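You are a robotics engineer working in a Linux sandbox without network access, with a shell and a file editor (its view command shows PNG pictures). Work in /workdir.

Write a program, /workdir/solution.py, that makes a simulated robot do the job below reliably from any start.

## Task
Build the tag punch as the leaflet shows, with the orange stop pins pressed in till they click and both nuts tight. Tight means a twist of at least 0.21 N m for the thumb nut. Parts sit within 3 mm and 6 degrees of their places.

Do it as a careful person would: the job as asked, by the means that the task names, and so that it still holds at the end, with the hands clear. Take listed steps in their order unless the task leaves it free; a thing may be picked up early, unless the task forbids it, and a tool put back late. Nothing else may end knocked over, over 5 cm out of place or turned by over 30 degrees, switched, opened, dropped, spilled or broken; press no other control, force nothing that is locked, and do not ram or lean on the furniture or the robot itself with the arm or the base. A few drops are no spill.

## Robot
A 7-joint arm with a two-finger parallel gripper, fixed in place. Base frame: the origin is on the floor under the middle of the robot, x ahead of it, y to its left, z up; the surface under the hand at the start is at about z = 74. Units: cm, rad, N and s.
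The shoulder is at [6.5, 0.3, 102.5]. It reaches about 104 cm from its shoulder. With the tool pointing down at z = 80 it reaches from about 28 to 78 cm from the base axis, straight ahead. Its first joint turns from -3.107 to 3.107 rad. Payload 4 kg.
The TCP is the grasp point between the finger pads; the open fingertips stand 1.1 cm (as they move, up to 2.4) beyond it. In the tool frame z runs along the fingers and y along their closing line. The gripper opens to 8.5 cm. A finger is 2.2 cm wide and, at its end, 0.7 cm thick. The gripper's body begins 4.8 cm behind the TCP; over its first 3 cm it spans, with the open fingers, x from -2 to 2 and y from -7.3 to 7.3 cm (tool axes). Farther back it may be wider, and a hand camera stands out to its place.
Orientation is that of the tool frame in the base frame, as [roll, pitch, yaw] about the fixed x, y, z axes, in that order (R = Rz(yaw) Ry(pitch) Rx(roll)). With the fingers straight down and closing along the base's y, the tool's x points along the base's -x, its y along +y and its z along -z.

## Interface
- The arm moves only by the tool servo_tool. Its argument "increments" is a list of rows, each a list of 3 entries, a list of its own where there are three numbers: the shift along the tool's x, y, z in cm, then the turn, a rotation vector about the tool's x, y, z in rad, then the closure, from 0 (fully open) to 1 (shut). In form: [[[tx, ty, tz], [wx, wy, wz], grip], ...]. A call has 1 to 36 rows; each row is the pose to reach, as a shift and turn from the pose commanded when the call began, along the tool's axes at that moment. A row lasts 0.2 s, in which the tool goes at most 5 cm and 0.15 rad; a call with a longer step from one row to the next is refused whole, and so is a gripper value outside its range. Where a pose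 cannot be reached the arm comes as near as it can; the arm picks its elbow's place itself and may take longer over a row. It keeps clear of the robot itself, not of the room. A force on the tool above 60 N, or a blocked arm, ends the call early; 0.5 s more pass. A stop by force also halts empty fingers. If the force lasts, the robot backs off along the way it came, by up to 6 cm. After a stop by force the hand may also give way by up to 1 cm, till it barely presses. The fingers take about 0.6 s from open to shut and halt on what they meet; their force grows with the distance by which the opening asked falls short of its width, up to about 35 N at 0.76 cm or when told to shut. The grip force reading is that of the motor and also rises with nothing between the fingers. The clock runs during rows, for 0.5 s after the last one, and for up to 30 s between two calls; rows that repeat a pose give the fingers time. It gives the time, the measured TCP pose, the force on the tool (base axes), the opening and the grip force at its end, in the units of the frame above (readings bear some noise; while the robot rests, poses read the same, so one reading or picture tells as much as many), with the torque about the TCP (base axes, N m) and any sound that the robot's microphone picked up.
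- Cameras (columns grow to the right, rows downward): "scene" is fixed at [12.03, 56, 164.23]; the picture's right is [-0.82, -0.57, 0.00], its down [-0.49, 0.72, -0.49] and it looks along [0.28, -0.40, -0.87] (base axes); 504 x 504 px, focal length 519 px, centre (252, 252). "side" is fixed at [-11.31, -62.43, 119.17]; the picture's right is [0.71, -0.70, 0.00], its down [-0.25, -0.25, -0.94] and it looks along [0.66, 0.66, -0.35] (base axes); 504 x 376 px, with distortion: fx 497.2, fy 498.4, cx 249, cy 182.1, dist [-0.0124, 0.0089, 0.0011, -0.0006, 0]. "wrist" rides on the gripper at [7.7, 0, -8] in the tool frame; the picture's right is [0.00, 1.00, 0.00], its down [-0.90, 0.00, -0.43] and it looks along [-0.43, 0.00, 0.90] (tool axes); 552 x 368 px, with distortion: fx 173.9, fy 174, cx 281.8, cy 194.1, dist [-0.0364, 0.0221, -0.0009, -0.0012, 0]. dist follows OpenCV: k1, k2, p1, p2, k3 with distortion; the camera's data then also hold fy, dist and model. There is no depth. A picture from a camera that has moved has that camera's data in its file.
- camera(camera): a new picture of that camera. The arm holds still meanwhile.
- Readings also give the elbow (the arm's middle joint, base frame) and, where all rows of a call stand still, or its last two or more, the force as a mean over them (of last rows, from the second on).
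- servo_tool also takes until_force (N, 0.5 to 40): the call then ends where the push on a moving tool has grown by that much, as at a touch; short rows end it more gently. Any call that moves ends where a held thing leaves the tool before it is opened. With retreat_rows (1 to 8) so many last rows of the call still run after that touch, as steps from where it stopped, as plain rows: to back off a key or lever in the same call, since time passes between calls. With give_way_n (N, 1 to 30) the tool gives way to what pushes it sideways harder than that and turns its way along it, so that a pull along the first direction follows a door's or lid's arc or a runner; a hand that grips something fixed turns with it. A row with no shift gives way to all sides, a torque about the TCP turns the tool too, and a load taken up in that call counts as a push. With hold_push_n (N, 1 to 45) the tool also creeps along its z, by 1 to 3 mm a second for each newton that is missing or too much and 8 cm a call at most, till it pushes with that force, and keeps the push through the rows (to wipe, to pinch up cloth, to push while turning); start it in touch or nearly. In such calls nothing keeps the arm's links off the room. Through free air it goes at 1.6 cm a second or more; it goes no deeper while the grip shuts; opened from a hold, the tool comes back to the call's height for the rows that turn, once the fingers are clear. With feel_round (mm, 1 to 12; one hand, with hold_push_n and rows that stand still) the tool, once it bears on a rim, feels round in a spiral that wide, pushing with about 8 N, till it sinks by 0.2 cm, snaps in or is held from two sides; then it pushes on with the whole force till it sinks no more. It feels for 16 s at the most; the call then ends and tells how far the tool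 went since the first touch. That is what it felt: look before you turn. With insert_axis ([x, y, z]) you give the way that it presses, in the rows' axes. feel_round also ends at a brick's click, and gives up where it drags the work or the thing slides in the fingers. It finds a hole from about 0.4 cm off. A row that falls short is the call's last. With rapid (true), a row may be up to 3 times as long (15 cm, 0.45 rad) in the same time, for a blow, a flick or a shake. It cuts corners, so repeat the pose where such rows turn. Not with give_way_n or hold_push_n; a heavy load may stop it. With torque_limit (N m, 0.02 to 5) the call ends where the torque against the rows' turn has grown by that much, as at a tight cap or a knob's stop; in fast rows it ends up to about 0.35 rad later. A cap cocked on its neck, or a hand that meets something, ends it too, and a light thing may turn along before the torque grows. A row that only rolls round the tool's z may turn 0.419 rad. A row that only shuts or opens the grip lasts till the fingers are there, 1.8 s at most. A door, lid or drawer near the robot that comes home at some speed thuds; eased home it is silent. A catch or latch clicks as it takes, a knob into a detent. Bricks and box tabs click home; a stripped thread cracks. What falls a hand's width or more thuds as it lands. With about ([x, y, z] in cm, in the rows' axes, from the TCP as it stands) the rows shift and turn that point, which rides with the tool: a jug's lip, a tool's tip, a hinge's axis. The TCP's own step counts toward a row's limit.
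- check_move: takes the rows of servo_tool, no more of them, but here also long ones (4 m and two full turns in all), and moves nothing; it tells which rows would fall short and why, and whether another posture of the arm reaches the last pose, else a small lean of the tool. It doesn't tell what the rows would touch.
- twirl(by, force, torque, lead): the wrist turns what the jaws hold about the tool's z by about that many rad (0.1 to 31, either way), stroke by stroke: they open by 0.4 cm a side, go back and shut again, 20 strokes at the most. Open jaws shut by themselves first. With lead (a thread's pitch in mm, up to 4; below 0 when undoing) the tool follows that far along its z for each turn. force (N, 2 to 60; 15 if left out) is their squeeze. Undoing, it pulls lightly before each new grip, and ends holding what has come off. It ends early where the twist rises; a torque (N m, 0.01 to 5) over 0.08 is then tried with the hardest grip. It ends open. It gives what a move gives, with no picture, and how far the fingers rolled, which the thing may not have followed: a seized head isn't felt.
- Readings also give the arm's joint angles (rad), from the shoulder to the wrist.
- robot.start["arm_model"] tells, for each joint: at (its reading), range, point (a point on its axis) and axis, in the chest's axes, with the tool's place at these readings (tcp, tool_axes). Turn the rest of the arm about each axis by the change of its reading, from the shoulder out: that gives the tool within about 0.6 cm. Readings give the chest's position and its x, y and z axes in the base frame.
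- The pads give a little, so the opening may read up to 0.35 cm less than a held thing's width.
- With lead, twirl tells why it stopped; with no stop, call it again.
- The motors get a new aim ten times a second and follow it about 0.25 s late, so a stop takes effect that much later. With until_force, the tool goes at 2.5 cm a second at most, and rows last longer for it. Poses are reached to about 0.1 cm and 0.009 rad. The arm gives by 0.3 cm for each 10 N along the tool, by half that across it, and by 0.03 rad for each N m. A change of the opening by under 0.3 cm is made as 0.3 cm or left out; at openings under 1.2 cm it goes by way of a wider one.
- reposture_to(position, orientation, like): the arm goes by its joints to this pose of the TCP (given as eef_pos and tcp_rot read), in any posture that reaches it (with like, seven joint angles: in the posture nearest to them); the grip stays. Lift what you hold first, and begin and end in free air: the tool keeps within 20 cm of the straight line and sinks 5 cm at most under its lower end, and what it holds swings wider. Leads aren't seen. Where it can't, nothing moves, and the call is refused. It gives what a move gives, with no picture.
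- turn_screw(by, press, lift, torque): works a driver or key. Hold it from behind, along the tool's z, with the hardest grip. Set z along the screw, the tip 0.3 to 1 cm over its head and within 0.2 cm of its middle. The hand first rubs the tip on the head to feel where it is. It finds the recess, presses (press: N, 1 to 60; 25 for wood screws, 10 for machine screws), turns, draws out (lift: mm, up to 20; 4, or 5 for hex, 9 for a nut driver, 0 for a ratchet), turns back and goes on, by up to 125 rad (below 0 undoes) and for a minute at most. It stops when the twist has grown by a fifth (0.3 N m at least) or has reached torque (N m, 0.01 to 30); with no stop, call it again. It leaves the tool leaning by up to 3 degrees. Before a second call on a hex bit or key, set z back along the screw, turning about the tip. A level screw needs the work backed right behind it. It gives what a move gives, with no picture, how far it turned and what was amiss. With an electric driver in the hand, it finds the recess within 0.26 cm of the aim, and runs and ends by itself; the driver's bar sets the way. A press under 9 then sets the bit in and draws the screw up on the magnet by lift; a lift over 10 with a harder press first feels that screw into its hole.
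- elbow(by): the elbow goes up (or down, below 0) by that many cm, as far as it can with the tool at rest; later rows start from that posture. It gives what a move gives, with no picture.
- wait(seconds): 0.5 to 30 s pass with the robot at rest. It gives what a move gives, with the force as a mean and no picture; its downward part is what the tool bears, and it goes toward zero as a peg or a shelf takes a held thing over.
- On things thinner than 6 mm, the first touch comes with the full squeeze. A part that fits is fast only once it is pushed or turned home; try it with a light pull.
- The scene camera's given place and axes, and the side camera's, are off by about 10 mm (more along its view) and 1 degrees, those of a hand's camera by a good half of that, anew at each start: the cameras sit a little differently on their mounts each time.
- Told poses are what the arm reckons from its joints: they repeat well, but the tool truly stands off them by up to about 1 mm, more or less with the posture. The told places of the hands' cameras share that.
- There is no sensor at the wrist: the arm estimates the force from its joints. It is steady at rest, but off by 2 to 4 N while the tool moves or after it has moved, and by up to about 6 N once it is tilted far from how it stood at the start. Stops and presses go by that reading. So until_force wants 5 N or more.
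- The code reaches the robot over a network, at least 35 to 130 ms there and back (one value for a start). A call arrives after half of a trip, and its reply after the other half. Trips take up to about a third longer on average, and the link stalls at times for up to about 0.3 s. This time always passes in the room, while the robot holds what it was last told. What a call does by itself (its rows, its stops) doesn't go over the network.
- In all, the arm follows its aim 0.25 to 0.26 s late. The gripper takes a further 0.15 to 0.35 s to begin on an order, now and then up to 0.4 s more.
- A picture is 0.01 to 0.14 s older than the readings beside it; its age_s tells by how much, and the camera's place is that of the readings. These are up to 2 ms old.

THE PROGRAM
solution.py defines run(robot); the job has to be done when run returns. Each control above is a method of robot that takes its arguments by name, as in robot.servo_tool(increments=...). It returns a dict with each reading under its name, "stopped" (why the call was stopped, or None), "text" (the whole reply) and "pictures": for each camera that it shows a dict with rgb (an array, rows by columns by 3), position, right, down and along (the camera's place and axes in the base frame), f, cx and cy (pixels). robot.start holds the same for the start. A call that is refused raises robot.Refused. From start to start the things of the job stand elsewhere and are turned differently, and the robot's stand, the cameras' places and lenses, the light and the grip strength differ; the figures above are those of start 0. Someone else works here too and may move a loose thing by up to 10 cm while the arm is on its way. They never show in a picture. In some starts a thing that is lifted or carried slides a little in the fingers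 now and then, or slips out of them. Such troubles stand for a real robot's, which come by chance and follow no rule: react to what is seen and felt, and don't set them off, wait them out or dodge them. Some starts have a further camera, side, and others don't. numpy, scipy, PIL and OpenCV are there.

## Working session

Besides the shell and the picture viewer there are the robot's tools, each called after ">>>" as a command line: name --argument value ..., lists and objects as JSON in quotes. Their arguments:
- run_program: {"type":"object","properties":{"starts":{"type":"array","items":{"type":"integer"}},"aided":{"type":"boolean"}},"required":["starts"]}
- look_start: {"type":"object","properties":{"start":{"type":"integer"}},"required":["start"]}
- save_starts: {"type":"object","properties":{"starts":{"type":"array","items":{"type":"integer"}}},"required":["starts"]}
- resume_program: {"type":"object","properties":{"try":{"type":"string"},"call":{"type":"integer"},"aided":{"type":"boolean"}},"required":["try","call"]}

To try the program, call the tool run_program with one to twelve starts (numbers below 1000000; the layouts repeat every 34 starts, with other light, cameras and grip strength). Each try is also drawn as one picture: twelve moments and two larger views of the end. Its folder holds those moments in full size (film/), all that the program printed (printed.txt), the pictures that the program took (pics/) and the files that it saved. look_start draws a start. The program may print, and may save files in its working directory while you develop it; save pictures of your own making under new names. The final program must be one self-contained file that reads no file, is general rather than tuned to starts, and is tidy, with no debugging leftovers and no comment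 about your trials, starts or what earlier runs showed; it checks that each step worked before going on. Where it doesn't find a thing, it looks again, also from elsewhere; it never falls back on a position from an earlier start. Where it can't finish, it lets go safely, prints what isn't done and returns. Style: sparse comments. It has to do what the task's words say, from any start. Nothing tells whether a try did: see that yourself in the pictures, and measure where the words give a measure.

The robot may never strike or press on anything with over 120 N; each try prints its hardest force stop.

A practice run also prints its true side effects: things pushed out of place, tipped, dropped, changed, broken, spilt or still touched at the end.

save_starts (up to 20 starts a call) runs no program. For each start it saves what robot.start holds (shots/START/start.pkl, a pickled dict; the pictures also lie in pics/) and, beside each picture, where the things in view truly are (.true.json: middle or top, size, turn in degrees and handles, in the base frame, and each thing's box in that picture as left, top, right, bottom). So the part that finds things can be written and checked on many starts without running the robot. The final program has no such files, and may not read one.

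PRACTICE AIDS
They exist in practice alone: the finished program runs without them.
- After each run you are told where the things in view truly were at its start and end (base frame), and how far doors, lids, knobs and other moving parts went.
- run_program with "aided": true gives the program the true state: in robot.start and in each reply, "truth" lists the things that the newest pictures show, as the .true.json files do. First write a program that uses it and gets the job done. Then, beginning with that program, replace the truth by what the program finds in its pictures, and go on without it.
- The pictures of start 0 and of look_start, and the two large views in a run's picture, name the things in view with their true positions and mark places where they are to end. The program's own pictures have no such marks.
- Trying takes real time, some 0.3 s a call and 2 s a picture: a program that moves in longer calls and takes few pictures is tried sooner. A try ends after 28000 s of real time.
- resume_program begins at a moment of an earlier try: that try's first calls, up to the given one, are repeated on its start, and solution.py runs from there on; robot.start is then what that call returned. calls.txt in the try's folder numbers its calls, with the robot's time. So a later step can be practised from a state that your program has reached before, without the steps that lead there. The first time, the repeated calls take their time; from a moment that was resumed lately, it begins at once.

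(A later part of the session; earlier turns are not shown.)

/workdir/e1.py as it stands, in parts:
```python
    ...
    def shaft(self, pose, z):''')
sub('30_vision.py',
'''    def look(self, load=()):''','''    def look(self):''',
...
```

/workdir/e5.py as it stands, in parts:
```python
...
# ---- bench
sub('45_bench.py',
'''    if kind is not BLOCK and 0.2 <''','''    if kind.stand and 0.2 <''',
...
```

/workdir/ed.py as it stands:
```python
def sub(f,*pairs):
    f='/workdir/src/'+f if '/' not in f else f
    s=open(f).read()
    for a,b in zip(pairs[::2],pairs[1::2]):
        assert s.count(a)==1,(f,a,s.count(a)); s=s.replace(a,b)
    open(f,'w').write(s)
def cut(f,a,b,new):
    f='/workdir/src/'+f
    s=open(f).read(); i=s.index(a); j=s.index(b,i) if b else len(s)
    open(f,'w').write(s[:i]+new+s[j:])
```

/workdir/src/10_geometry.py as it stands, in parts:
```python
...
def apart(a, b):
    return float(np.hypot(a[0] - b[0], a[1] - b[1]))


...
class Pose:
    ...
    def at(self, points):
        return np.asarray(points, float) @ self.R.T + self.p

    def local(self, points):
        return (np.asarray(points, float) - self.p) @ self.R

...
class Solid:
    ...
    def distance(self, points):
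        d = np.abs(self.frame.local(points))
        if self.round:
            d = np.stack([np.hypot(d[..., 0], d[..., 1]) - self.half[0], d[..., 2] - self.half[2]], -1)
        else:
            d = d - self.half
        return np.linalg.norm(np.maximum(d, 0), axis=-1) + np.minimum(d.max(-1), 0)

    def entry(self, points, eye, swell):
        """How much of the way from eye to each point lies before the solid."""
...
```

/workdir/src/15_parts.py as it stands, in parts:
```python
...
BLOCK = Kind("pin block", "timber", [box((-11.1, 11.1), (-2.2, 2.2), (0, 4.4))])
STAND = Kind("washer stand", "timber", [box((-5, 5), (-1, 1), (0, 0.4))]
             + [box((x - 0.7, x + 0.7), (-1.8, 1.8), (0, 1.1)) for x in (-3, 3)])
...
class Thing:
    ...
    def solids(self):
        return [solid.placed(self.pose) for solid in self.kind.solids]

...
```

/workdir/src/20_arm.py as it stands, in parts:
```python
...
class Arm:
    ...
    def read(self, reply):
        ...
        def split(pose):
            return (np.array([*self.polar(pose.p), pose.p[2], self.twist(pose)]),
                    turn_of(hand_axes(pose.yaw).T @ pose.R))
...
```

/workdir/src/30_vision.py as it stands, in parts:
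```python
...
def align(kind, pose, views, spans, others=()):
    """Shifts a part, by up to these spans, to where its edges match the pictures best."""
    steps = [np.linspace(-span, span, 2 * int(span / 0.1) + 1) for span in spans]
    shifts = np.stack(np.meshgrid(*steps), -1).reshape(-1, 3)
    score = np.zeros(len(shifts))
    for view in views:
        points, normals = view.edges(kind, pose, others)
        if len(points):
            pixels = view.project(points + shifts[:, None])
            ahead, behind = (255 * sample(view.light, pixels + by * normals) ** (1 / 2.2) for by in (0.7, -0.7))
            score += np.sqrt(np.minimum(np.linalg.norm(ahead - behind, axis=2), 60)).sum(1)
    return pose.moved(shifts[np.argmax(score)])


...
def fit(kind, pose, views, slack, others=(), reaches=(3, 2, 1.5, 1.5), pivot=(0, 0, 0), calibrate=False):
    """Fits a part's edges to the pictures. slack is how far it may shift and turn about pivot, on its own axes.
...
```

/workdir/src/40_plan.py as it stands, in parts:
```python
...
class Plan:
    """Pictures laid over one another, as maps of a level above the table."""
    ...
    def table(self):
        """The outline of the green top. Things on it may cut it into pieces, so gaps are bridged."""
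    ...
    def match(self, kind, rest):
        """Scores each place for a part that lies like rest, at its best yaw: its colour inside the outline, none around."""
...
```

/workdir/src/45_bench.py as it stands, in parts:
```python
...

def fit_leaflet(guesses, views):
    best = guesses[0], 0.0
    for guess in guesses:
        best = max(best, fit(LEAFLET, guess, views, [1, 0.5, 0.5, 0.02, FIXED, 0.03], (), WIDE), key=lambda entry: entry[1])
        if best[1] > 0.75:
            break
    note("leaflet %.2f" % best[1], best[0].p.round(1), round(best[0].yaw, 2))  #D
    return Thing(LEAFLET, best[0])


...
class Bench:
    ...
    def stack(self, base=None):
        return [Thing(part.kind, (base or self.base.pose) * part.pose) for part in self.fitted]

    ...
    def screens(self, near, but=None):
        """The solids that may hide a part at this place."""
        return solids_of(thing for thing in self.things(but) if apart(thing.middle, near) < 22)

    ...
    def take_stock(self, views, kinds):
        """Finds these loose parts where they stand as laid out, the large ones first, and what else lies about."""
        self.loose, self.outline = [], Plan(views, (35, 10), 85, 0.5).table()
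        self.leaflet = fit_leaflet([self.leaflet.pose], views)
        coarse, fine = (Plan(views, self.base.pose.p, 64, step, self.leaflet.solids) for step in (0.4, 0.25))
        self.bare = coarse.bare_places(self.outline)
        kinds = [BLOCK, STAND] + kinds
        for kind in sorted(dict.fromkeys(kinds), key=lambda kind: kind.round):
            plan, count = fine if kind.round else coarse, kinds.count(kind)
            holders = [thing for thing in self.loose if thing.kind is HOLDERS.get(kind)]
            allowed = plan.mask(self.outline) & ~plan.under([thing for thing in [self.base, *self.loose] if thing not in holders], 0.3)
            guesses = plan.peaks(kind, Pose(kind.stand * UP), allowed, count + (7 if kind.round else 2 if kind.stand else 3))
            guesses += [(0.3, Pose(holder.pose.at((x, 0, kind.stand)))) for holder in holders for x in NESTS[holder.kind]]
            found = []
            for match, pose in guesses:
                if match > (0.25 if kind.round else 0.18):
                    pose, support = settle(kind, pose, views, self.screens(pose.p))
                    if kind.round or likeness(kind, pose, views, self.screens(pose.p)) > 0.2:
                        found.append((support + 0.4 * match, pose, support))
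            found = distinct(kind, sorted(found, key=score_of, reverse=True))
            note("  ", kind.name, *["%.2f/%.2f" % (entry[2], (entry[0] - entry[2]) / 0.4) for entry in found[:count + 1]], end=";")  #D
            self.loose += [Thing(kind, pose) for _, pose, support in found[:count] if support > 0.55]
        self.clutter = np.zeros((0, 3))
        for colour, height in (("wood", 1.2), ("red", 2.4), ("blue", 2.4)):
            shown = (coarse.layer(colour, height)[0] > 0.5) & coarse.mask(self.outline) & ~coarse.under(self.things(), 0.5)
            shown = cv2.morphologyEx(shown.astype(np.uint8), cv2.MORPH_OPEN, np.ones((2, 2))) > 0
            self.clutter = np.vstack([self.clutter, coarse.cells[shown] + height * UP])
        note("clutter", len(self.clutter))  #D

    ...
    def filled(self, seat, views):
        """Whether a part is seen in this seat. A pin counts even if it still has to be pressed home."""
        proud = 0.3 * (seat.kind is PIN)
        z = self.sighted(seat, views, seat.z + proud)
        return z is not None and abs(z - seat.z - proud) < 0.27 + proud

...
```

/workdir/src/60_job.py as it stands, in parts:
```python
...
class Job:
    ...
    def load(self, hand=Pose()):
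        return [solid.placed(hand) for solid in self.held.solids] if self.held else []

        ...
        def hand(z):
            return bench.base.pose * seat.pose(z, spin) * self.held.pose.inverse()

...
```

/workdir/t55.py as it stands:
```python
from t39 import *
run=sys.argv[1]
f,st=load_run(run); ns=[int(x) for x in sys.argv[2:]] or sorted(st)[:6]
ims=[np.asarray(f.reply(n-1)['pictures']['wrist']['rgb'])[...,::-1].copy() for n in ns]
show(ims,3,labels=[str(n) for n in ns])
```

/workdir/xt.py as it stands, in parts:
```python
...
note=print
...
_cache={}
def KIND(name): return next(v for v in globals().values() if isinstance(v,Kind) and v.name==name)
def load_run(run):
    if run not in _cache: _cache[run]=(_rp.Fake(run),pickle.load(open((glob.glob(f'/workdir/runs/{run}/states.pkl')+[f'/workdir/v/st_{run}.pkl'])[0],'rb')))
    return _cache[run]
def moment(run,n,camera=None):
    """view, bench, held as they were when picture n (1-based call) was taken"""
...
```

```bash
cd /workdir && cat t39.py xt.py; sed -n 60,200p runs/035_start50/log.txt | cut -c1-200 | grep -v "^$" | head -50; python3 t55.py 035_start50 6 10 14 254 258 262
```

```text
# first surveys of all recorded layouts: outline + stock vs truth
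from t23 import *
import xt,os,json
from multiprocessing import Pool
from t7 import true_things
def first_views(run):
    f,st=load_run(run); ns=sorted(st)[:14]
    cam=fake_camera(f.start); cam.hands=[Pose(*st[ns[-1]]['to_hand'])]
    V=[moment(run,n,cam)[0] for n in ns]
    close=[v for v in V[10:] if v.hand.p[2]<100]
    return f,cam,V[:10],close
def runs():
    R={}
    for d in sorted(glob.glob('runs/02[1-9]_start*')+glob.glob('runs/03[0-9]_start*')):
        b=os.path.basename(d)
        if os.path.exists(d+'/states.pkl') or os.path.exists(f'v/st_{b}.pkl'): R.setdefault(int(b.split('start')[1])%34,b)
    return R
def one(run):
    xt.note=lambda *a,**k:None
    f,cam,V,close=first_views(run)
    plan=Plan(V,(35,10),85,.5); g,_=plan.layer('green',0)
    im=cv2.cvtColor((g*255).astype(np.uint8),cv2.COLOR_GRAY2BGR)
    o=plan.table(); cv2.polylines(im,[np.round((o-plan.cells[0,0,:2])/.5).astype(np.int32)],True,(0,0,255),2)
    xt._cache.clear()
    return cv2.resize(im[::-1].copy(),None,fx=.55,fy=.55,interpolation=cv2.INTER_AREA)
if __name__=='__main__':
    R=runs(); print(sorted(R))
    with Pool(2) as p: ims=p.map(one,[R[k] for k in sorted(R)],1)
    show(ims,7,labels=[str(k) for k in sorted(R)])
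import glob,pickle,sys,types
for _f in sorted(glob.glob('/workdir/src/[1-8]*.py')): exec(compile(open(_f).read(),_f,'exec'))
sys.path.insert(0,'/workdir')
note=print
View.image = property(lambda v: 255 * v.light ** (1 / 2.2))
def snap(*a): pass
np.set_printoptions(precision=3,suppress=True,linewidth=170)
def extra(L):
    return [l[:200] for l in L['text'].split('\n') if l.split(':')[0] not in ('t','eef_pos','tcp_rot','wrist_force','ft_torque','opening','gripper_force','joint angles','elbow','chest position','chest axes') and not l.startswith('joints allow')]
def fake_camera(start):
    if not isinstance(start,dict): start=pickle.load(open(f'/workdir/shots/{start}/start.pkl','rb'))
    r=types.SimpleNamespace(start=start); c=Camera(r,Arm(r)); c.hands=[Pose((7.72,-.007,-7.966),np.array([[0,1,0],[-.9026,0,-.4305],[-.4305,0,.9026]]).T).inverse()]; return c
def overlay(view,items,others=(),size=420,pad=10):
    U=[view.project(view.edges(k,p,others)[0]) for k,p in items]; u=np.vstack(U)
    if not len(u): return np.zeros((50,50,3),np.uint8)
    lo=np.clip(u.min(0)-pad,0,None).astype(int); hi=np.minimum(u.max(0)+pad,[552,368]).astype(int)
    S=min(12,size/max(hi-lo))
    im=np.clip(255*(view.image[lo[1]:hi[1],lo[0]:hi[0],::-1]/255)**.8,0,255).astype(np.uint8)
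    im=cv2.resize(im,None,fx=S,fy=S,interpolation=cv2.INTER_CUBIC)
    for w in (u-lo+.5)*S: cv2.circle(im,(int(w[0]),int(w[1])),1,(255,0,255),-1)
    return im
def show(ims,cols=4,out='/workdir/v/o.png',labels=None):
    import mont; mont.mont(ims,out,cols,1,labels)
import replay as _rp
_cache={}
def KIND(name): return next(v for v in globals().values() if isinstance(v,Kind) and v.name==name)
def load_run(run):
    if run not in _cache: _cache[run]=(_rp.Fake(run),pickle.load(open((glob.glob(f'/workdir/runs/{run}/states.pkl')+[f'/workdir/v/st_{run}.pkl'])[0],'rb')))
    return _cache[run]
def moment(run,n,camera=None):
    """view, bench, held as they were when picture n (1-based call) was taken"""
    f,st=load_run(run); e=st[n]
    if camera is None: camera=fake_camera(f.start); camera.hands=[Pose(*e['to_hand'])]; camera.mount=Pose(*e['mount'])
    held=e['held'] and Thing(KIND(e['held'][0]),Pose(*e['held'][1]))
    v=View(f.reply(n-1)['pictures']['wrist'],camera,e['opening']); v.n=n; v.load=[s.placed(v.hand) for s in held.solids] if held else []
    b=Bench(); b.outline=e['outline']; b.clutter=e['clutter']
    if e['base']: b.base=Thing(BASE,Pose(*e['base'])); b.leaflet=Thing(LEAFLET,Pose(*e['leaflet']))
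    b.fitted=[Thing(KIND(k),Pose(*p)) for k,p in e['fitted']]; b.loose=[Thing(KIND(k),Pose(*p)) for k,p in e['loose']]
    return v,b,held
   made out 0.36 [ 51.1 -40.8  75.4] -> 0.43 [ 51.13 -40.94  75.08] [ 0.14 -0.99  0.04] True
   made out 0.30 [ 42.3 -43.2  75.9] -> 0.22 [ 41.85 -43.23  75.65] [ 0.71 -0.68  0.19] True
   made out 0.24 [ 42.1 -41.7  79.4] -> 0.13 [ 42.01 -41.92  78.68] [ 0.68 -0.72  0.12] False
  SETBACK #193 a die button is nowhere to be seen []
recover t353 #193 unwind [-0.387, 0.798, 0.922, 0.709, -0.627, 1.819, -2.239]
base [0.55, 0.54] [50.574 -1.164 74.01 ] 2.973
leaflet 0.72 [68.5 -0.2 74.3] -1.48
base[0.55 [-0.05  0.02] 0.002] mount [-0.39  -0.287  0.352] [0.005 0.006 0.007]
seen[0.66 0.93 [-0.06  0.   -0.25]] leaflet 0.73 [68.5 -0.2 74.3] -1.48
   pin block;   washer stand 0.75/0.30 0.35/0.24;   die plate 0.53/0.88 0.48/0.43;   stripper plate 0.37/0.33;   punch plate 0.89/0.62 0.27/0.47;   head plate 0.83/0.33 0.35/0.25;   stop pin 0.68/0.37
stop pin t418 #226 at [ 41.7 -14.7  77.6] lean 0.0/0.0 along 0.0 gap 0.70 twist 0.1 [0.67 [ 0.11 -0.08 -0.  ]] [0.64 [ 0.09  0.01 -0.  ]] [0.61 [ 0.04  0.   -0.  ]] open 1.35 held [ 0.01  0.   -0.01]
  spin 4.45 twist 1.3 hold[0.52 [ 0.02  0.04 -0.  ] [0.009 0.008 0.   ] | 0.81 [-0.08  0.04 -0.14] 0.04] SLID base[0.67 [-0.08 -0.01] 0.002] base[0.69 [-0.01 -0.  ] 0.001] <0.02 -0.01 -0.31 F[-0. -1. 
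stop pin t468 #252 base [0.56, 0.54] [50.622 -1.144 73.995] 2.976
leaflet 0.58 [68.5 -0.2 74.4] -1.48
base[0.56 [-0.02  0.06] 0.001] mount [-0.39  -0.287  0.352] [0.005 0.006 0.007]
leaflet 0.58 [68.5 -0.2 74.3] -1.48
   pin block;   washer stand 0.75/0.34;   die plate 0.56/0.86 0.41/0.46;   stripper plate 0.39/0.26;   punch plate 0.84/0.58 0.18/0.48;   head plate 0.88/0.51 0.25/0.31;   stop pin 0.22/0.26 0.19/0.27
leads 0.46[53.9 -5.3 79.7] 0.30[53.1 -4.5 77.7] 0.32[54.9 -6.  75.2] 0.37[28.9  5.2 76.7] 0.36[27.1 -3.  75.2] 0.30[32.1  1.7 79.2]
  search at [53.9 -5.3 79.7] #283
shank 0.00 0.01   made out 0.50 [54.1 -5.3 79.7] -> 0.17 [53.98 -5.59 77.49] [-0. -0.  1.] False
shank 0.96 0.41   made out 0.39 [57.3  0.4 89.2] -> 0.10 [57.12  0.31 89.5 ] [ 0.   -1.    0.06] False
shank 0.00 0.00   made out 0.31 [53.2 -6.1 75.2] -> 0.32 [53.35 -5.68 74.69] [ 0.35  0.94 -0.  ] False
  search at [28.9  5.2 76.7] #291
  search at [27.1 -3.  75.2] #299
  search at [32.1  1.7 79.2] #307
shank 0.00 0.56   made out 0.38 [40.  -1.6 86.2] -> 0.14 [39.91 -1.82 86.22] [ 0.99 -0.13 -0.04] False
shank 0.00 0.00   made out 0.30 [40.  -5.1 85.7] -> 0.20 [40.08 -5.06 85.59] [-0.45  0.86  0.25] False
shank 0.00 0.66   made out 0.24 [40.  -2.5 85.7] -> 0.15 [40.16 -2.59 85.67] [ 1.    0.01 -0.07] False
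  search at [28.1 -8.  77.2] #315
shank 0.00 0.59   made out 0.15 [ 25.5 -14.4  74.7] -> 0.15 [ 25.33 -14.3   74.69] [ 1.   -0.07 -0.  ] True
shank 0.00 0.00   made out 0.14 [ 26.3 -13.5  76.2] -> 0.20 [ 26.01 -13.8   75.71] [-0.15  0.47  0.87] True
shank 0.00 0.01   made out 0.14 [ 27.  -12.7  77.7] -> 0.18 [ 26.87 -12.63  78.04] [-0.06 -1.    0.03] False
  search at [66.4 18.7 78.7] #323
shank 0.00 0.00   made out 0.27 [66.5 20.5 74.7] -> 0.08 [66.58 20.43 74.69] [0.01 1.   0.  ] True
shank 0.00 0.00   made out 0.18 [67.2 12.5 75.2] -> 0.08 [67.51 12.59 74.69] [ 0.34 -0.94  0.  ] False
shank 0.00 0.00   made out 0.18 [67.1 15.1 75.2] -> 0.09 [67.14 15.24 74.69] [-0.42  0.91 -0.  ] True
  search at [25.1  9.  74.7] #331
  search at [22.4 17.  76.2] #339
  SETBACK #347 a stop pin is nowhere to be seen []
recover t647 #347 unwind [-0.958, 0.361, -2.077, 1.864, 0.316, 1.463, 1.824]
base [0.56, 0.53] [50.577 -1.246 74.017] 2.973
leaflet 0.61 [68.4 -0.2 74.6] -1.48
base[0.53 [-0.04 -0.07] 0.002] mount [-0.39  -0.287  0.352] [0.005 0.006 0.007]
seen[0.06 0.00 [-0.    0.01  0.32]] leaflet 0.61 [68.4 -0.2 74.6] -1.48
   pin block;   washer stand 0.76/0.36;   die plate 0.57/0.88 0.17/0.46;   stripper plate 0.60/0.42 0.35/0.42;   punch plate 0.89/0.59 0.35/0.46;   head plate 0.92/0.75 0.47/0.57;   stop pin 0.42/0.31
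stop pin t712 #380 leads 0.47[54.4 -5.5 74.7] 0.32[54.4 -4.5 75.7] 0.30[53.1 -5.8 79.2] 0.30[55.1 -5.  78.7] 0.28[53.4 -4.5 77.2] 0.29[53.6 -6.5 75.7]
  search at [50.6 -1.8 75.1] #381
shank 0.00 0.25   made out 0.48 [53.7 -5.4 79.2] -> 0.13 [54.15 -5.67 78.71] [-0. -0. -1.] True
shank 0.01 0.66   made out 0.25 [58.4  2.1 89.2] -> 0.13 [58.45  2.05 89.15] [ 0.02 -0.99 -0.16] False
  search at [54.4 -5.5 74.7] #389Traceback (most recent call last):
  File "/workdir/t55.py", line 4, in <module>
    ims=[np.asarray(f.reply(n-1)['pictures']['wrist']['rgb'])[...,::-1].copy() for n in ns]
                    ~~~~~~~~~~~~~~~~~~~~~~~~^^^^^^^^^
KeyError: 'wrist'
```

View /workdir/v/o.png

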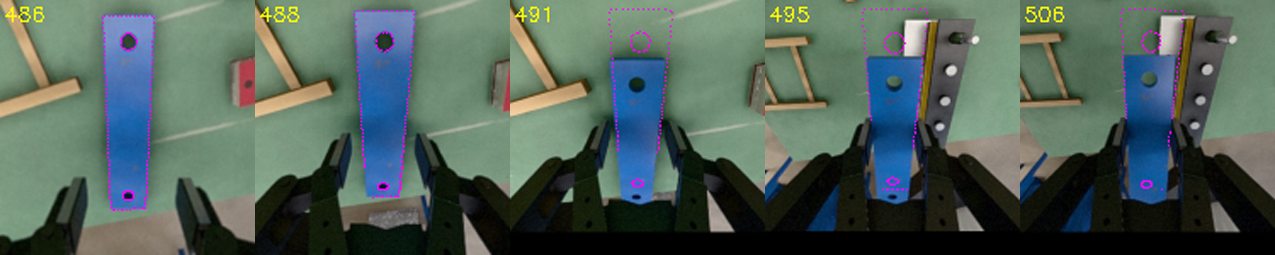

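```bash
cd /workdir && python3 - <<'E'
import pickle
st=pickle.load(open('runs/035_start50/states.pkl','rb')); print(sorted(st)[:20]); 
import os
n=sorted(st); os.system('python3 t55.py 035_start50 %d %d %d %d %d %d'%(n[1],n[2],n[7],n[8],n[11],[x for x in n if x>226][0]))
E
```

```text
[4, 6, 8, 10, 12, 14, 16, 18, 20, 22, 25, 27, 29, 31, 34, 36, 39, 43, 46, 53]
```

View /workdir/v/o.png

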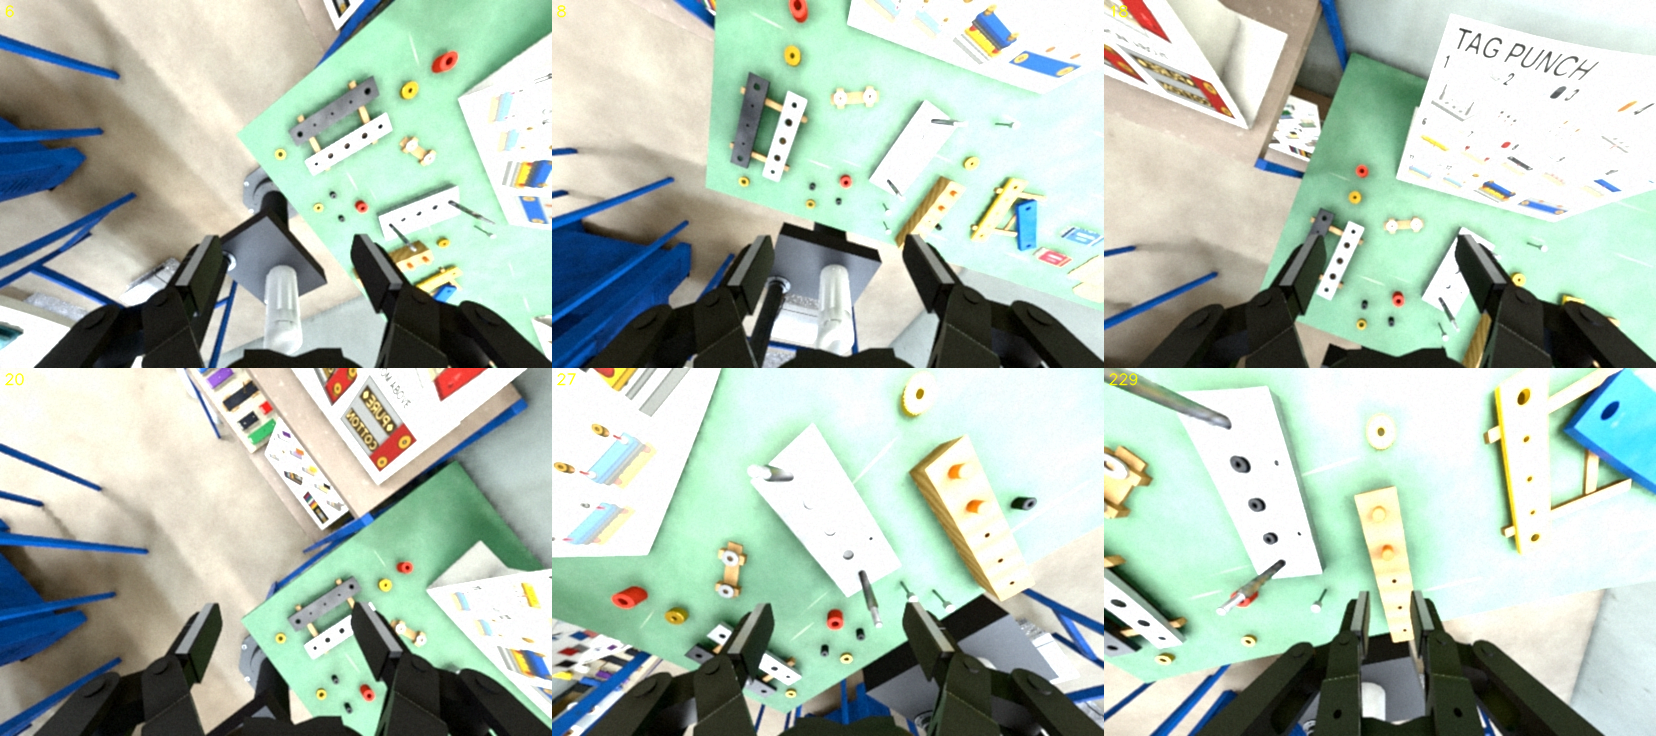

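```bash
cd /workdir && grep -B1 "is not seen in its seat" runs/0{2[4-9],3*}_start*/log.txt | grep -o -E "^runs/[0-9]+_start[0-9]+|seen\[.*|the [a-z ]+ is not seen" | paste - - - - | cut -c1-170; python3 - <<'E'
import re,glob,numpy as np,collections
D=collections.defaultdict(list); H=collections.defaultdict(list); L=collections.defaultdict(list)
for f in sorted(glob.glob('runs/02[4-9]_*/log.txt')+glob.glob('runs/03[0-9]_*/log.txt')):
    t=open(f).read()
    for b in re.split(r'\n(?=[a-z ]+ t\d+ #\d+ )',t):
        k=re.match(r'\n?([a-z ]+) t\d',b)
        if not k or k[1] in('recover','tighten'): continue
        m=re.findall(r'seen\[(\S+) (\S+) \[(.*?)\]',b)
        if m: D[k[1]].append([float(m[-1][0]),float(m[-1][1]),float(m[-1][2].split()[-1])])
        m=re.findall(r'hold\[(\S+)',b)
        if m: H[k[1]].append(float(m[-1]))
        m=re.findall(r'\[(\d\.\d+) \[[^\]]*\]\] open',b)
        if m: L[k[1]].append(float(m[-1]))
np.set_printoptions(precision=2,suppress=True,linewidth=170)
for k in D:
    a=np.array(D[k]); z=np.sort(a[:,2]); print('%-15s'%k,len(a),'z',z[:4],np.percentile(z,[5,50,95]),z[-4:],'hold',np.sort(H[k])[:4],np.median(H[k]),'last',np.sort(L[k])[:4])
E
```

```text
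runs/025_start36	seen[0.84 0.13 [-0.02  0.01 -0.14]] 	runs/025_start36	the washer is not seen
runs/025_start36	seen[0.74 0.30 [-0.06  0.01 -0.02]] 	runs/025_start36	the washer is not seen
runs/025_start37	seen[1.00 0.34 [ 0.02  0.   -0.06]] 	runs/025_start37	the thumb nut is not seen
runs/025_start41	seen[1.00 0.31 [ 0.02 -0.01 -0.04]] 	runs/025_start41	the thumb nut is not seen
runs/025_start44	seen[0.83 0.04 [-0.01  0.02 -0.1 ]] 	runs/025_start44	the washer is not seen
runs/025_start58	seen[0.80 0.28 [-0.04  0.01 -0.13]] 	runs/025_start58	the washer is not seen
runs/025_start58	seen[0.80 0.17 [-0.02  0.02 -0.15]] 	runs/025_start58	the washer is not seen
runs/025_start60	seen[0.90 0.32 [-0.05 -0.01  0.02]] 	runs/025_start60	the thumb nut is not seen
runs/025_start67	seen[0.82 0.15 [ 0.01  0.02 -0.13]] 	runs/025_start67	the washer is not seen
runs/031_start72	seen[0.35 1.00 [-0.02 -0.01 -0.09]] 	runs/031_start72	the die button is not seen
runs/034_start50	seen[0.81 0.97 [-0.02 -0.01 -0.27]] 	runs/034_start50	the rubber spring is not seen
runs/034_start85	seen[0.95 0.96 [0.03 0.01 0.27]] 	runs/034_start85	the spacer collar is not seen
runs/034_start90	seen[0.33 0.38 [ 0.02 -0.    0.26]] 	runs/034_start90	the stop pin is not seen
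runs/035_start50	seen[0.79 1.00 [-0.    0.01 -0.27]] 	runs/035_start50	the die button is not seen
die button      184 z [-0.27 -0.17 -0.15 -0.13] [-0.12 -0.04  0.05] [0.08 0.09 0.11 0.12] hold [0.17 0.24 0.26 0.27] 0.43 last [0.44 0.49 0.49 0.5 ]
stop pin        119 z [-0.53 -0.52 -0.52 -0.5 ] [-0.48 -0.37 -0.12] [-0.09 -0.03  0.26  1.6 ] hold [0.52 0.59 0.6  0.61] 0.76 last [0.48 0.52 0.53 0.54]
die plate       52 z [-0.06 -0.05 -0.05 -0.04] [-0.04  0.01  0.05] [0.05 0.06 0.07 0.08] hold [0.35 0.41 0.62 0.67] 0.89 last [0.77 0.78 0.79 0.87]
spacer collar   111 z [-0.25 -0.24 -0.22 -0.15] [-0.12 -0.01  0.16] [0.18 0.2  0.23 0.27] hold [0.58 0.6  0.6  0.6 ] 0.83 last [0.81 0.86 0.86 0.86]
stripper plate  51 z [-0.09 -0.07 -0.06 -0.05] [-0.06 -0.01  0.03] [0.02 0.03 0.05 0.05] hold [0.56 0.57 0.59 0.63] 0.94 last [0.67 0.79 0.82 0.87]
rubber spring   103 z [-0.27 -0.26 -0.1  -0.07] [-0.06  0.01  0.09] [0.13 0.19 0.21 0.25] hold [0.51 0.53 0.56 0.58] 0.72 last [0.54 0.55 0.58 0.59]
punch plate     50 z [-0.14 -0.05 -0.05 -0.04] [-0.05 -0.    0.04] [0.04 0.04 0.05 0.13] hold [0.45 0.48 0.51 0.52] 0.76 last [0.46 0.57 0.61 0.66]
hole punch      146 z [-0.19 -0.18 -0.18 -0.17] [-0.16 -0.05  0.04] [0.07 0.08 0.08 0.08] hold [0.39 0.6  0.62 0.62] 0.84 last [0.39 0.42 0.45 0.46]
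head plate      45 z [-0.09 -0.07 -0.07 -0.07] [-0.07 -0.01  0.05] [0.05 0.05 0.05 0.09] hold [0.38 0.45 0.58 0.65] 0.78 last [0.53 0.7  0.79 0.82]
washer          87 z [-0.18 -0.16 -0.15 -0.15] [-0.14 -0.05  0.05] [0.08 0.09 0.09 0.1 ] hold [0.47 0.56 0.64 0.64] 0.84 last [0.75 0.79 0.8  0.81]
thumb nut       85 z [-0.15 -0.13 -0.07 -0.07] [-0.06  0.04  0.1 ] [0.11 0.12 0.12 0.12] hold [0.53 0.7  0.7  0.71] 0.82 last [0.73 0.74 0.74 0.75]
```

```bash
cd /workdir && python3 - <<'E'
from ed import *
sub('30_vision.py','''    """Shifts a part, by up to these spans, to where its edges match the pictures best."""''','''    """Shifts a part, by up to these spans on its own axes, to where its edges match the pictures best."""''',
'''    shifts = np.stack(np.meshgrid(*steps), -1).reshape(-1, 3)
    score = np.zeros(len(shifts))''','''    shifts = np.stack(np.meshgrid(*steps), -1).reshape(-1, 3) @ pose.R.T
    score = np.zeros(len(shifts))''')
sub('45_bench.py','''def fit_leaflet(''','''def slid_along(kind, pose, view, others):
    """The place along its length where a plate fits much better than at pose, or None. Its long edges fit anywhere."""
    if kind.round:
        return None
    guesses = [pose] + [align(kind, pose * Pose((x, 0, 0)), [view], (1, 0, 0), others) for x in range(-8, 9, 2)]
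    fits = [fit(kind, guess, [view], [0.3, 0.2, 0.1, 0.02, 0.05, 0.02], others, pivot=kind.centre) for guess in guesses]
    best, support = max(fits, key=lambda entry: entry[1])
    note("along[%.2f %.2f %.1f]" % (fits[0][1], support, pose.local(best.p)[0]), end=" ")  #D
    return best if support > max(fits[0][1] + 0.2, 0.6) and apart(best.p, pose.p) > 0.5 else None


def fit_leaflet(''',
'''abs(z - seat.z - proud) < 0.27 + proud''','''abs(z - seat.z - proud) < 0.4 + proud''',
'''        self.loose, self.outline = [], Plan(views, (35, 10), 85, 0.5).table()
''','''        known, self.loose, self.outline = self.loose, [], Plan(views, (35, 10), 85, 0.5).table()
''',
'''            found = []
            for match, pose in guesses:''','''            guesses += [(0.3, thing.pose) for thing in known if thing.kind is kind and not thing.views]
            found = []
            for match, pose in guesses:''')
E
cat > t74.py <<'E'
# lengthwise shift check on recorded plate pictures: false alarms and detection
from t39 import *
import time
def one(run):
    log=[]; xt.note=lambda *a,**k:log.append(' '.join(map(str,a)))
    try: f,st=load_run(run)
    except Exception as e: return ''
    out=[]
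    for n in sorted(st):
        e=st[n]
        if not e['base']: continue
        if e['held']:
            if KIND(e['held'][0]).round: continue
        elif not 4.3<e['opening']<5.8: continue
        v,b,held=moment(run,n)
        if held: kind,pose,others,tag=held.kind,v.hand*held.pose,b.screens(v.hand.p),'H'
        else:
            T=[t for t in b.loose if not t.kind.round and t.kind not in(BLOCK,STAND) and t.solids[0].distance(v.hand.at((0,0,1.8)))<0.3]
            if not T: continue
            kind,pose,others,tag=T[0].kind,T[0].pose,b.screens(T[0].middle,T[0]),'T'
        t0=time.time(); r=slid_along(kind,pose,v,others); dt=time.time()-t0
        s='%s %d %s %-14s %s %s %.1fs |'%(run,n,tag,kind.name,log[-1],'ALARM' if r else '',dt)
        for x in (-7,-3,-1,1,3,7):
            r=slid_along(kind,pose*Pose((x,0,0)),v,others)
            s+=' %s'%('-' if r is None else 'ok' if apart(r.p,pose.p)<.5 else 'BAD')
        out.append(s)
    xt._cache.clear()
    return '\n'.join(out)
if __name__=='__main__':
    R=[os.path.basename(os.path.dirname(p)) for p in sorted(glob.glob('runs/*/tape.pkl'))]
    with Pool(2) as p:
        for l in p.imap(one,[r for r in R if r>='024']):
            if l: print(l,flush=True)
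E
timeout 560 python3 t74.py > v/t74.txt 2>&1; wc -l v/t74.txt; cat v/t74.txt | cut -c1-120
```

```text
121 v/t74.txt
024_start10 168 T die plate      along[1.00 1.00 -0.0]  0.1s | ok ok ok ok ok ok
024_start10 172 H die plate      along[0.96 0.96 -0.0]  0.2s | ok ok ok ok ok ok
024_start10 243 T stripper plate along[0.98 0.98 0.0]  0.1s | ok ok ok ok ok ok
024_start10 247 H stripper plate along[0.99 0.99 -0.0]  0.2s | ok ok ok ok ok ok
024_start10 267 T punch plate    along[0.79 0.79 -0.0]  0.1s | ok ok ok ok ok ok
024_start24 366 T die plate      along[1.00 1.00 0.0]  0.1s | ok ok ok ok ok ok
024_start24 370 H die plate      along[0.67 0.67 -0.0]  0.2s | ok ok ok ok ok ok
024_start27 90 T die plate      along[1.00 1.00 -0.0]  0.1s | ok ok ok ok ok ok
024_start28 160 T die plate      along[1.00 1.00 0.0]  0.1s | ok ok ok ok ok ok
024_start28 164 H die plate      along[0.94 0.94 0.0]  0.2s | ok ok ok ok ok ok
024_start28 252 T stripper plate along[0.97 0.97 0.0]  0.1s | ok ok ok ok ok ok
024_start29 51 T stripper plate along[0.99 0.99 -0.0]  0.2s | ok ok ok ok ok ok
024_start31 158 T die plate      along[1.00 1.00 -0.0]  0.2s | ok ok ok ok ok ok
024_start31 162 H die plate      along[0.89 0.89 0.0]  0.2s | ok ok ok ok ok ok
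024_start31 185 T punch plate    along[0.91 0.91 0.0]  0.1s | ok ok ok ok ok ok
024_start32 158 T die plate      along[1.00 1.00 -0.0]  0.1s | ok ok ok ok ok ok
024_start32 162 H die plate      along[0.88 0.88 -0.0]  0.2s | ok ok ok ok ok ok
024_start32 233 T stripper plate along[0.99 0.99 0.0]  0.1s | ok ok ok ok ok ok
024_start32 237 H stripper plate along[0.96 0.96 0.0]  0.2s | ok ok ok ok ok ok
024_start32 305 T punch plate    along[0.84 0.84 -0.0]  0.1s | ok ok ok ok ok ok
024_start32 309 H punch plate    along[0.80 0.80 0.0]  0.2s | ok ok ok ok ok ok
024_start33 190 T die plate      along[1.00 1.00 0.0]  0.1s | ok ok ok ok ok ok
024_start33 194 H die plate      along[0.81 0.81 -0.0]  0.2s | ok ok ok ok ok ok
024_start33 265 T stripper plate along[0.98 0.98 0.0]  0.1s | ok ok ok ok ok ok
024_start33 269 H stripper plate along[0.95 0.95 -0.0]  0.2s | ok ok ok ok ok ok
024_start33 337 T punch plate    along[0.60 0.60 0.0]  0.1s | - - - - - -
024_start33 341 H punch plate    along[0.74 0.74 0.0]  0.2s | ok ok ok ok ok ok
024_start8 178 T die plate      along[1.00 1.00 0.0]  0.1s | ok ok ok ok ok ok
024_start8 182 H die plate      along[0.89 0.89 -0.0]  0.2s | ok ok ok ok ok ok
024_start8 253 T stripper plate along[0.96 0.96 0.0]  0.1s | ok ok ok ok ok ok
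024_start8 257 H stripper plate along[0.97 0.97 0.0]  0.2s | ok ok ok ok ok ok
025_start37 160 T die plate      along[1.00 1.00 0.0]  0.2s | ok ok ok ok ok ok
025_start37 164 H die plate      along[0.85 0.85 -0.0]  0.2s | ok ok ok ok ok ok
025_start37 235 T stripper plate along[0.97 0.97 0.0]  0.1s | ok ok ok ok ok ok
025_start37 239 H stripper plate along[0.97 0.97 0.0]  0.2s | ok ok ok ok ok ok
025_start37 307 T punch plate    along[0.64 0.64 -0.0]  0.1s | ok ok ok ok ok ok
025_start37 311 H punch plate    along[0.72 0.72 0.0]  0.2s | ok ok ok ok ok ok
025_start37 403 T head plate     along[0.88 0.88 0.0]  0.1s | ok ok ok ok ok ok
025_start37 407 H head plate     along[0.92 0.92 -0.0]  0.2s | ok ok ok ok ok ok
025_start41 161 T die plate      along[1.00 1.00 -0.0]  0.1s | ok ok ok ok ok ok
025_start41 165 H die plate      along[0.88 0.88 0.0]  0.2s | ok ok ok ok ok ok
025_start41 236 T stripper plate along[0.94 0.94 -0.0]  0.1s | ok ok ok ok ok ok
025_start41 240 H stripper plate along[0.96 0.96 0.0]  0.2s | ok ok ok ok ok ok
025_start41 308 T punch plate    along[0.81 0.81 -0.0]  0.1s | ok ok ok ok ok ok
025_start41 312 H punch plate    along[0.73 0.73 0.0]  0.2s | ok ok ok ok ok ok
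025_start41 407 T head plate     along[0.67 0.69 0.1]  0.1s | ok - - - ok -
025_start41 411 H head plate     along[0.89 0.89 -0.0]  0.2s | ok ok ok ok ok ok
025_start56 170 T die plate      along[1.00 1.00 -0.0]  0.2s | ok ok ok ok ok ok
025_start56 174 H die plate      along[0.94 0.94 0.0]  0.2s | ok ok ok ok ok ok
025_start56 245 T stripper plate along[0.98 0.98 0.0]  0.2s | ok ok ok ok ok ok
025_start56 249 H stripper plate along[0.98 0.98 -0.0]  0.2s | ok ok ok ok ok ok
025_start56 317 T punch plate    along[0.86 0.86 0.0]  0.1s | ok ok ok ok ok ok
025_start56 321 H punch plate    along[0.79 0.79 0.0]  0.2s | ok ok ok ok ok ok
025_start56 413 T head plate     along[0.84 0.84 0.0]  0.1s | ok ok ok ok ok ok
025_start56 417 H head plate     along[0.89 0.89 -0.0]  0.2s | ok ok ok ok ok ok
033_start79 176 T die plate      along[1.00 1.00 -0.0]  0.2s | ok ok ok ok ok ok
033_start79 180 H die plate      along[0.90 0.90 -0.0]  0.2s | ok ok ok ok ok ok
033_start79 251 T stripper plate along[1.00 1.00 -0.0]  0.1s | ok ok ok ok ok ok
033_start79 255 H stripper plate along[0.93 0.93 0.1]  0.2s | ok ok ok ok ok ok
033_start79 323 T punch plate    along[0.88 0.88 -0.0]  0.1s | ok ok ok ok ok ok
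033_start79 327 H punch plate    along[0.77 0.77 0.0]  0.2s | ok ok ok ok ok ok
033_start79 425 T head plate     along[0.82 0.85 0.1]  0.1s | ok ok ok ok ok ok
033_start79 429 H head plate     along[0.93 0.93 0.0]  0.1s | ok ok ok ok ok ok
033_start82 161 T die plate      along[1.00 1.00 -0.0]  0.1s | ok ok ok ok ok ok
033_start82 165 H die plate      along[0.85 0.85 0.0]  0.2s | ok ok ok ok ok ok
033_start82 236 T stripper plate along[0.97 0.97 -0.0]  0.1s | ok ok ok ok ok ok
033_start82 240 H stripper plate along[0.93 0.93 0.0]  0.2s | ok ok ok ok ok ok
033_start82 308 T punch plate    along[0.68 0.68 -0.0]  0.1s | ok ok ok ok ok ok
033_start82 312 H punch plate    along[0.73 0.73 0.0]  0.2s | ok ok ok ok ok ok
033_start82 410 T head plate     along[0.82 0.82 0.0]  0.1s | ok ok ok ok ok ok
033_start82 414 H head plate     along[0.84 0.86 -0.1]  0.2s | ok ok ok ok ok ok
033_start83 158 T die plate      along[1.00 1.00 0.0]  0.1s | ok ok ok ok ok ok
033_start83 162 H die plate      along[0.95 0.95 -0.0]  0.2s | ok ok ok ok ok ok
033_start83 233 T stripper plate along[0.97 0.97 0.0]  0.1s | ok ok ok ok ok ok
033_start83 237 H stripper plate along[0.96 0.96 -0.0]  0.2s | ok ok ok ok ok ok
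033_start83 305 T punch plate    along[0.73 0.73 -0.0]  0.1s | ok ok ok ok ok ok
033_start83 309 H punch plate    along[0.69 0.69 -0.0]  0.2s | ok ok ok ok ok ok
033_start83 404 T head plate     along[0.84 0.84 -0.0]  0.1s | ok ok - ok ok ok
033_start83 408 H head plate     along[0.86 0.86 -0.0]  0.2s | ok ok ok ok ok ok
034_start86 165 T die plate      along[1.00 1.00 0.0]  0.1s | ok ok ok ok ok ok
034_start86 169 H die plate      along[0.98 0.98 -0.0]  0.2s | ok ok ok ok ok ok
034_start86 240 T stripper plate along[0.96 0.96 -0.0]  0.1s | ok ok ok ok ok ok
034_start86 244 H stripper plate along[0.95 0.95 -0.0]  0.2s | ok ok ok ok ok ok
034_start86 313 T punch plate    along[0.80 0.80 0.0]  0.1s | ok ok ok ok ok ok
034_start86 317 H punch plate    along[0.74 0.74 -0.0]  0.2s | ok ok ok ok ok ok
034_start86 415 T head plate     along[0.79 0.79 -0.0]  0.1s | ok ok ok ok ok ok
034_start86 419 H head plate     along[0.93 0.93 -0.0]  0.2s | ok ok ok ok ok ok
034_start91 162 T die plate      along[1.00 1.00 -0.0]  0.1s | ok ok ok ok ok ok
034_start91 166 H die plate      along[0.87 0.87 0.0]  0.2s | ok ok ok ok ok ok
034_start91 237 T stripper plate along[0.96 0.96 0.0]  0.1s | ok ok ok ok ok ok
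034_start91 241 H stripper plate along[0.96 0.96 0.0]  0.2s | ok ok ok ok ok ok
034_start91 309 T punch plate    along[0.71 0.71 0.0]  0.1s | ok ok ok ok ok ok
034_start91 313 H punch plate    along[0.76 0.76 0.0]  0.2s | ok ok ok ok ok ok
034_start91 405 T head plate     along[0.88 0.88 -0.0]  0.1s | ok ok ok ok ok ok
034_start91 409 H head plate     along[0.87 0.87 0.1]  0.2s | ok ok ok - ok ok
035_start75 222 T die plate      along[1.00 1.00 -0.0]  0.1s | ok ok ok ok ok ok
035_start75 226 H die plate      along[0.85 0.85 0.0]  0.2s | ok ok ok ok ok ok
035_start75 297 T stripper plate along[0.97 0.97 0.0]  0.1s | ok ok ok ok ok ok
035_start75 301 H stripper plate along[0.97 0.97 0.0]  0.2s | ok ok ok ok ok ok
035_start75 369 T punch plate    along[0.84 0.84 -0.0]  0.1s | ok ok ok ok ok ok
035_start75 373 H punch plate    along[0.86 0.86 0.1]  0.2s | ok ok ok ok ok ok
035_start75 465 T head plate     along[0.77 0.77 0.0]  0.1s | ok - - ok ok ok
035_start75 469 H head plate     along[0.98 0.98 -0.0]  0.2s | ok ok ok ok ok ok
035_start88 158 T die plate      along[1.00 1.00 0.0]  0.2s | ok ok ok ok ok ok
035_start88 162 H die plate      along[0.96 0.96 0.0]  0.2s | ok ok ok ok ok ok
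035_start88 278 T stripper plate along[0.98 0.98 -0.0]  0.1s | ok ok ok ok ok ok
035_start88 330 T stripper plate along[0.99 0.99 0.0]  0.1s | ok ok ok ok ok ok
035_start88 334 H stripper plate along[0.97 0.97 -0.0]  0.2s | ok ok ok ok ok ok
035_start88 402 T punch plate    along[0.84 0.84 -0.0]  0.1s | ok ok ok ok ok ok
035_start88 406 H punch plate    along[0.93 0.93 -0.0]  0.2s | ok ok ok ok ok ok
035_start88 550 T head plate     along[0.83 0.83 0.0]  0.1s | ok ok ok ok ok ok
035_start88 554 H head plate     along[0.69 0.69 -0.0]  0.2s | ok ok ok - ok -
035_start90 172 T die plate      along[1.00 1.00 0.0]  0.2s | ok ok ok ok ok ok
035_start90 176 H die plate      along[0.92 0.92 0.1]  0.2s | ok ok ok ok ok ok
035_start90 247 T stripper plate along[0.98 0.98 0.1]  0.1s | ok ok ok ok ok ok
035_start90 251 H stripper plate along[0.98 0.98 0.1]  0.2s | ok ok ok ok ok ok
035_start90 320 T punch plate    along[0.72 0.72 0.1]  0.1s | ok ok ok ok ok ok
035_start90 324 H punch plate    along[0.76 0.76 0.0]  0.2s | ok ok ok ok ok ok
035_start90 491 T head plate     along[0.42 0.98 -3.1] ALARM 0.1s | BAD - BAD BAD BAD -
035_start90 495 H head plate     along[0.31 0.90 -3.0] ALARM 0.2s | BAD - BAD BAD BAD -
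035_start90 506 H head plate     along[0.36 0.75 -2.8] ALARM 0.2s | BAD - BAD BAD BAD -
```

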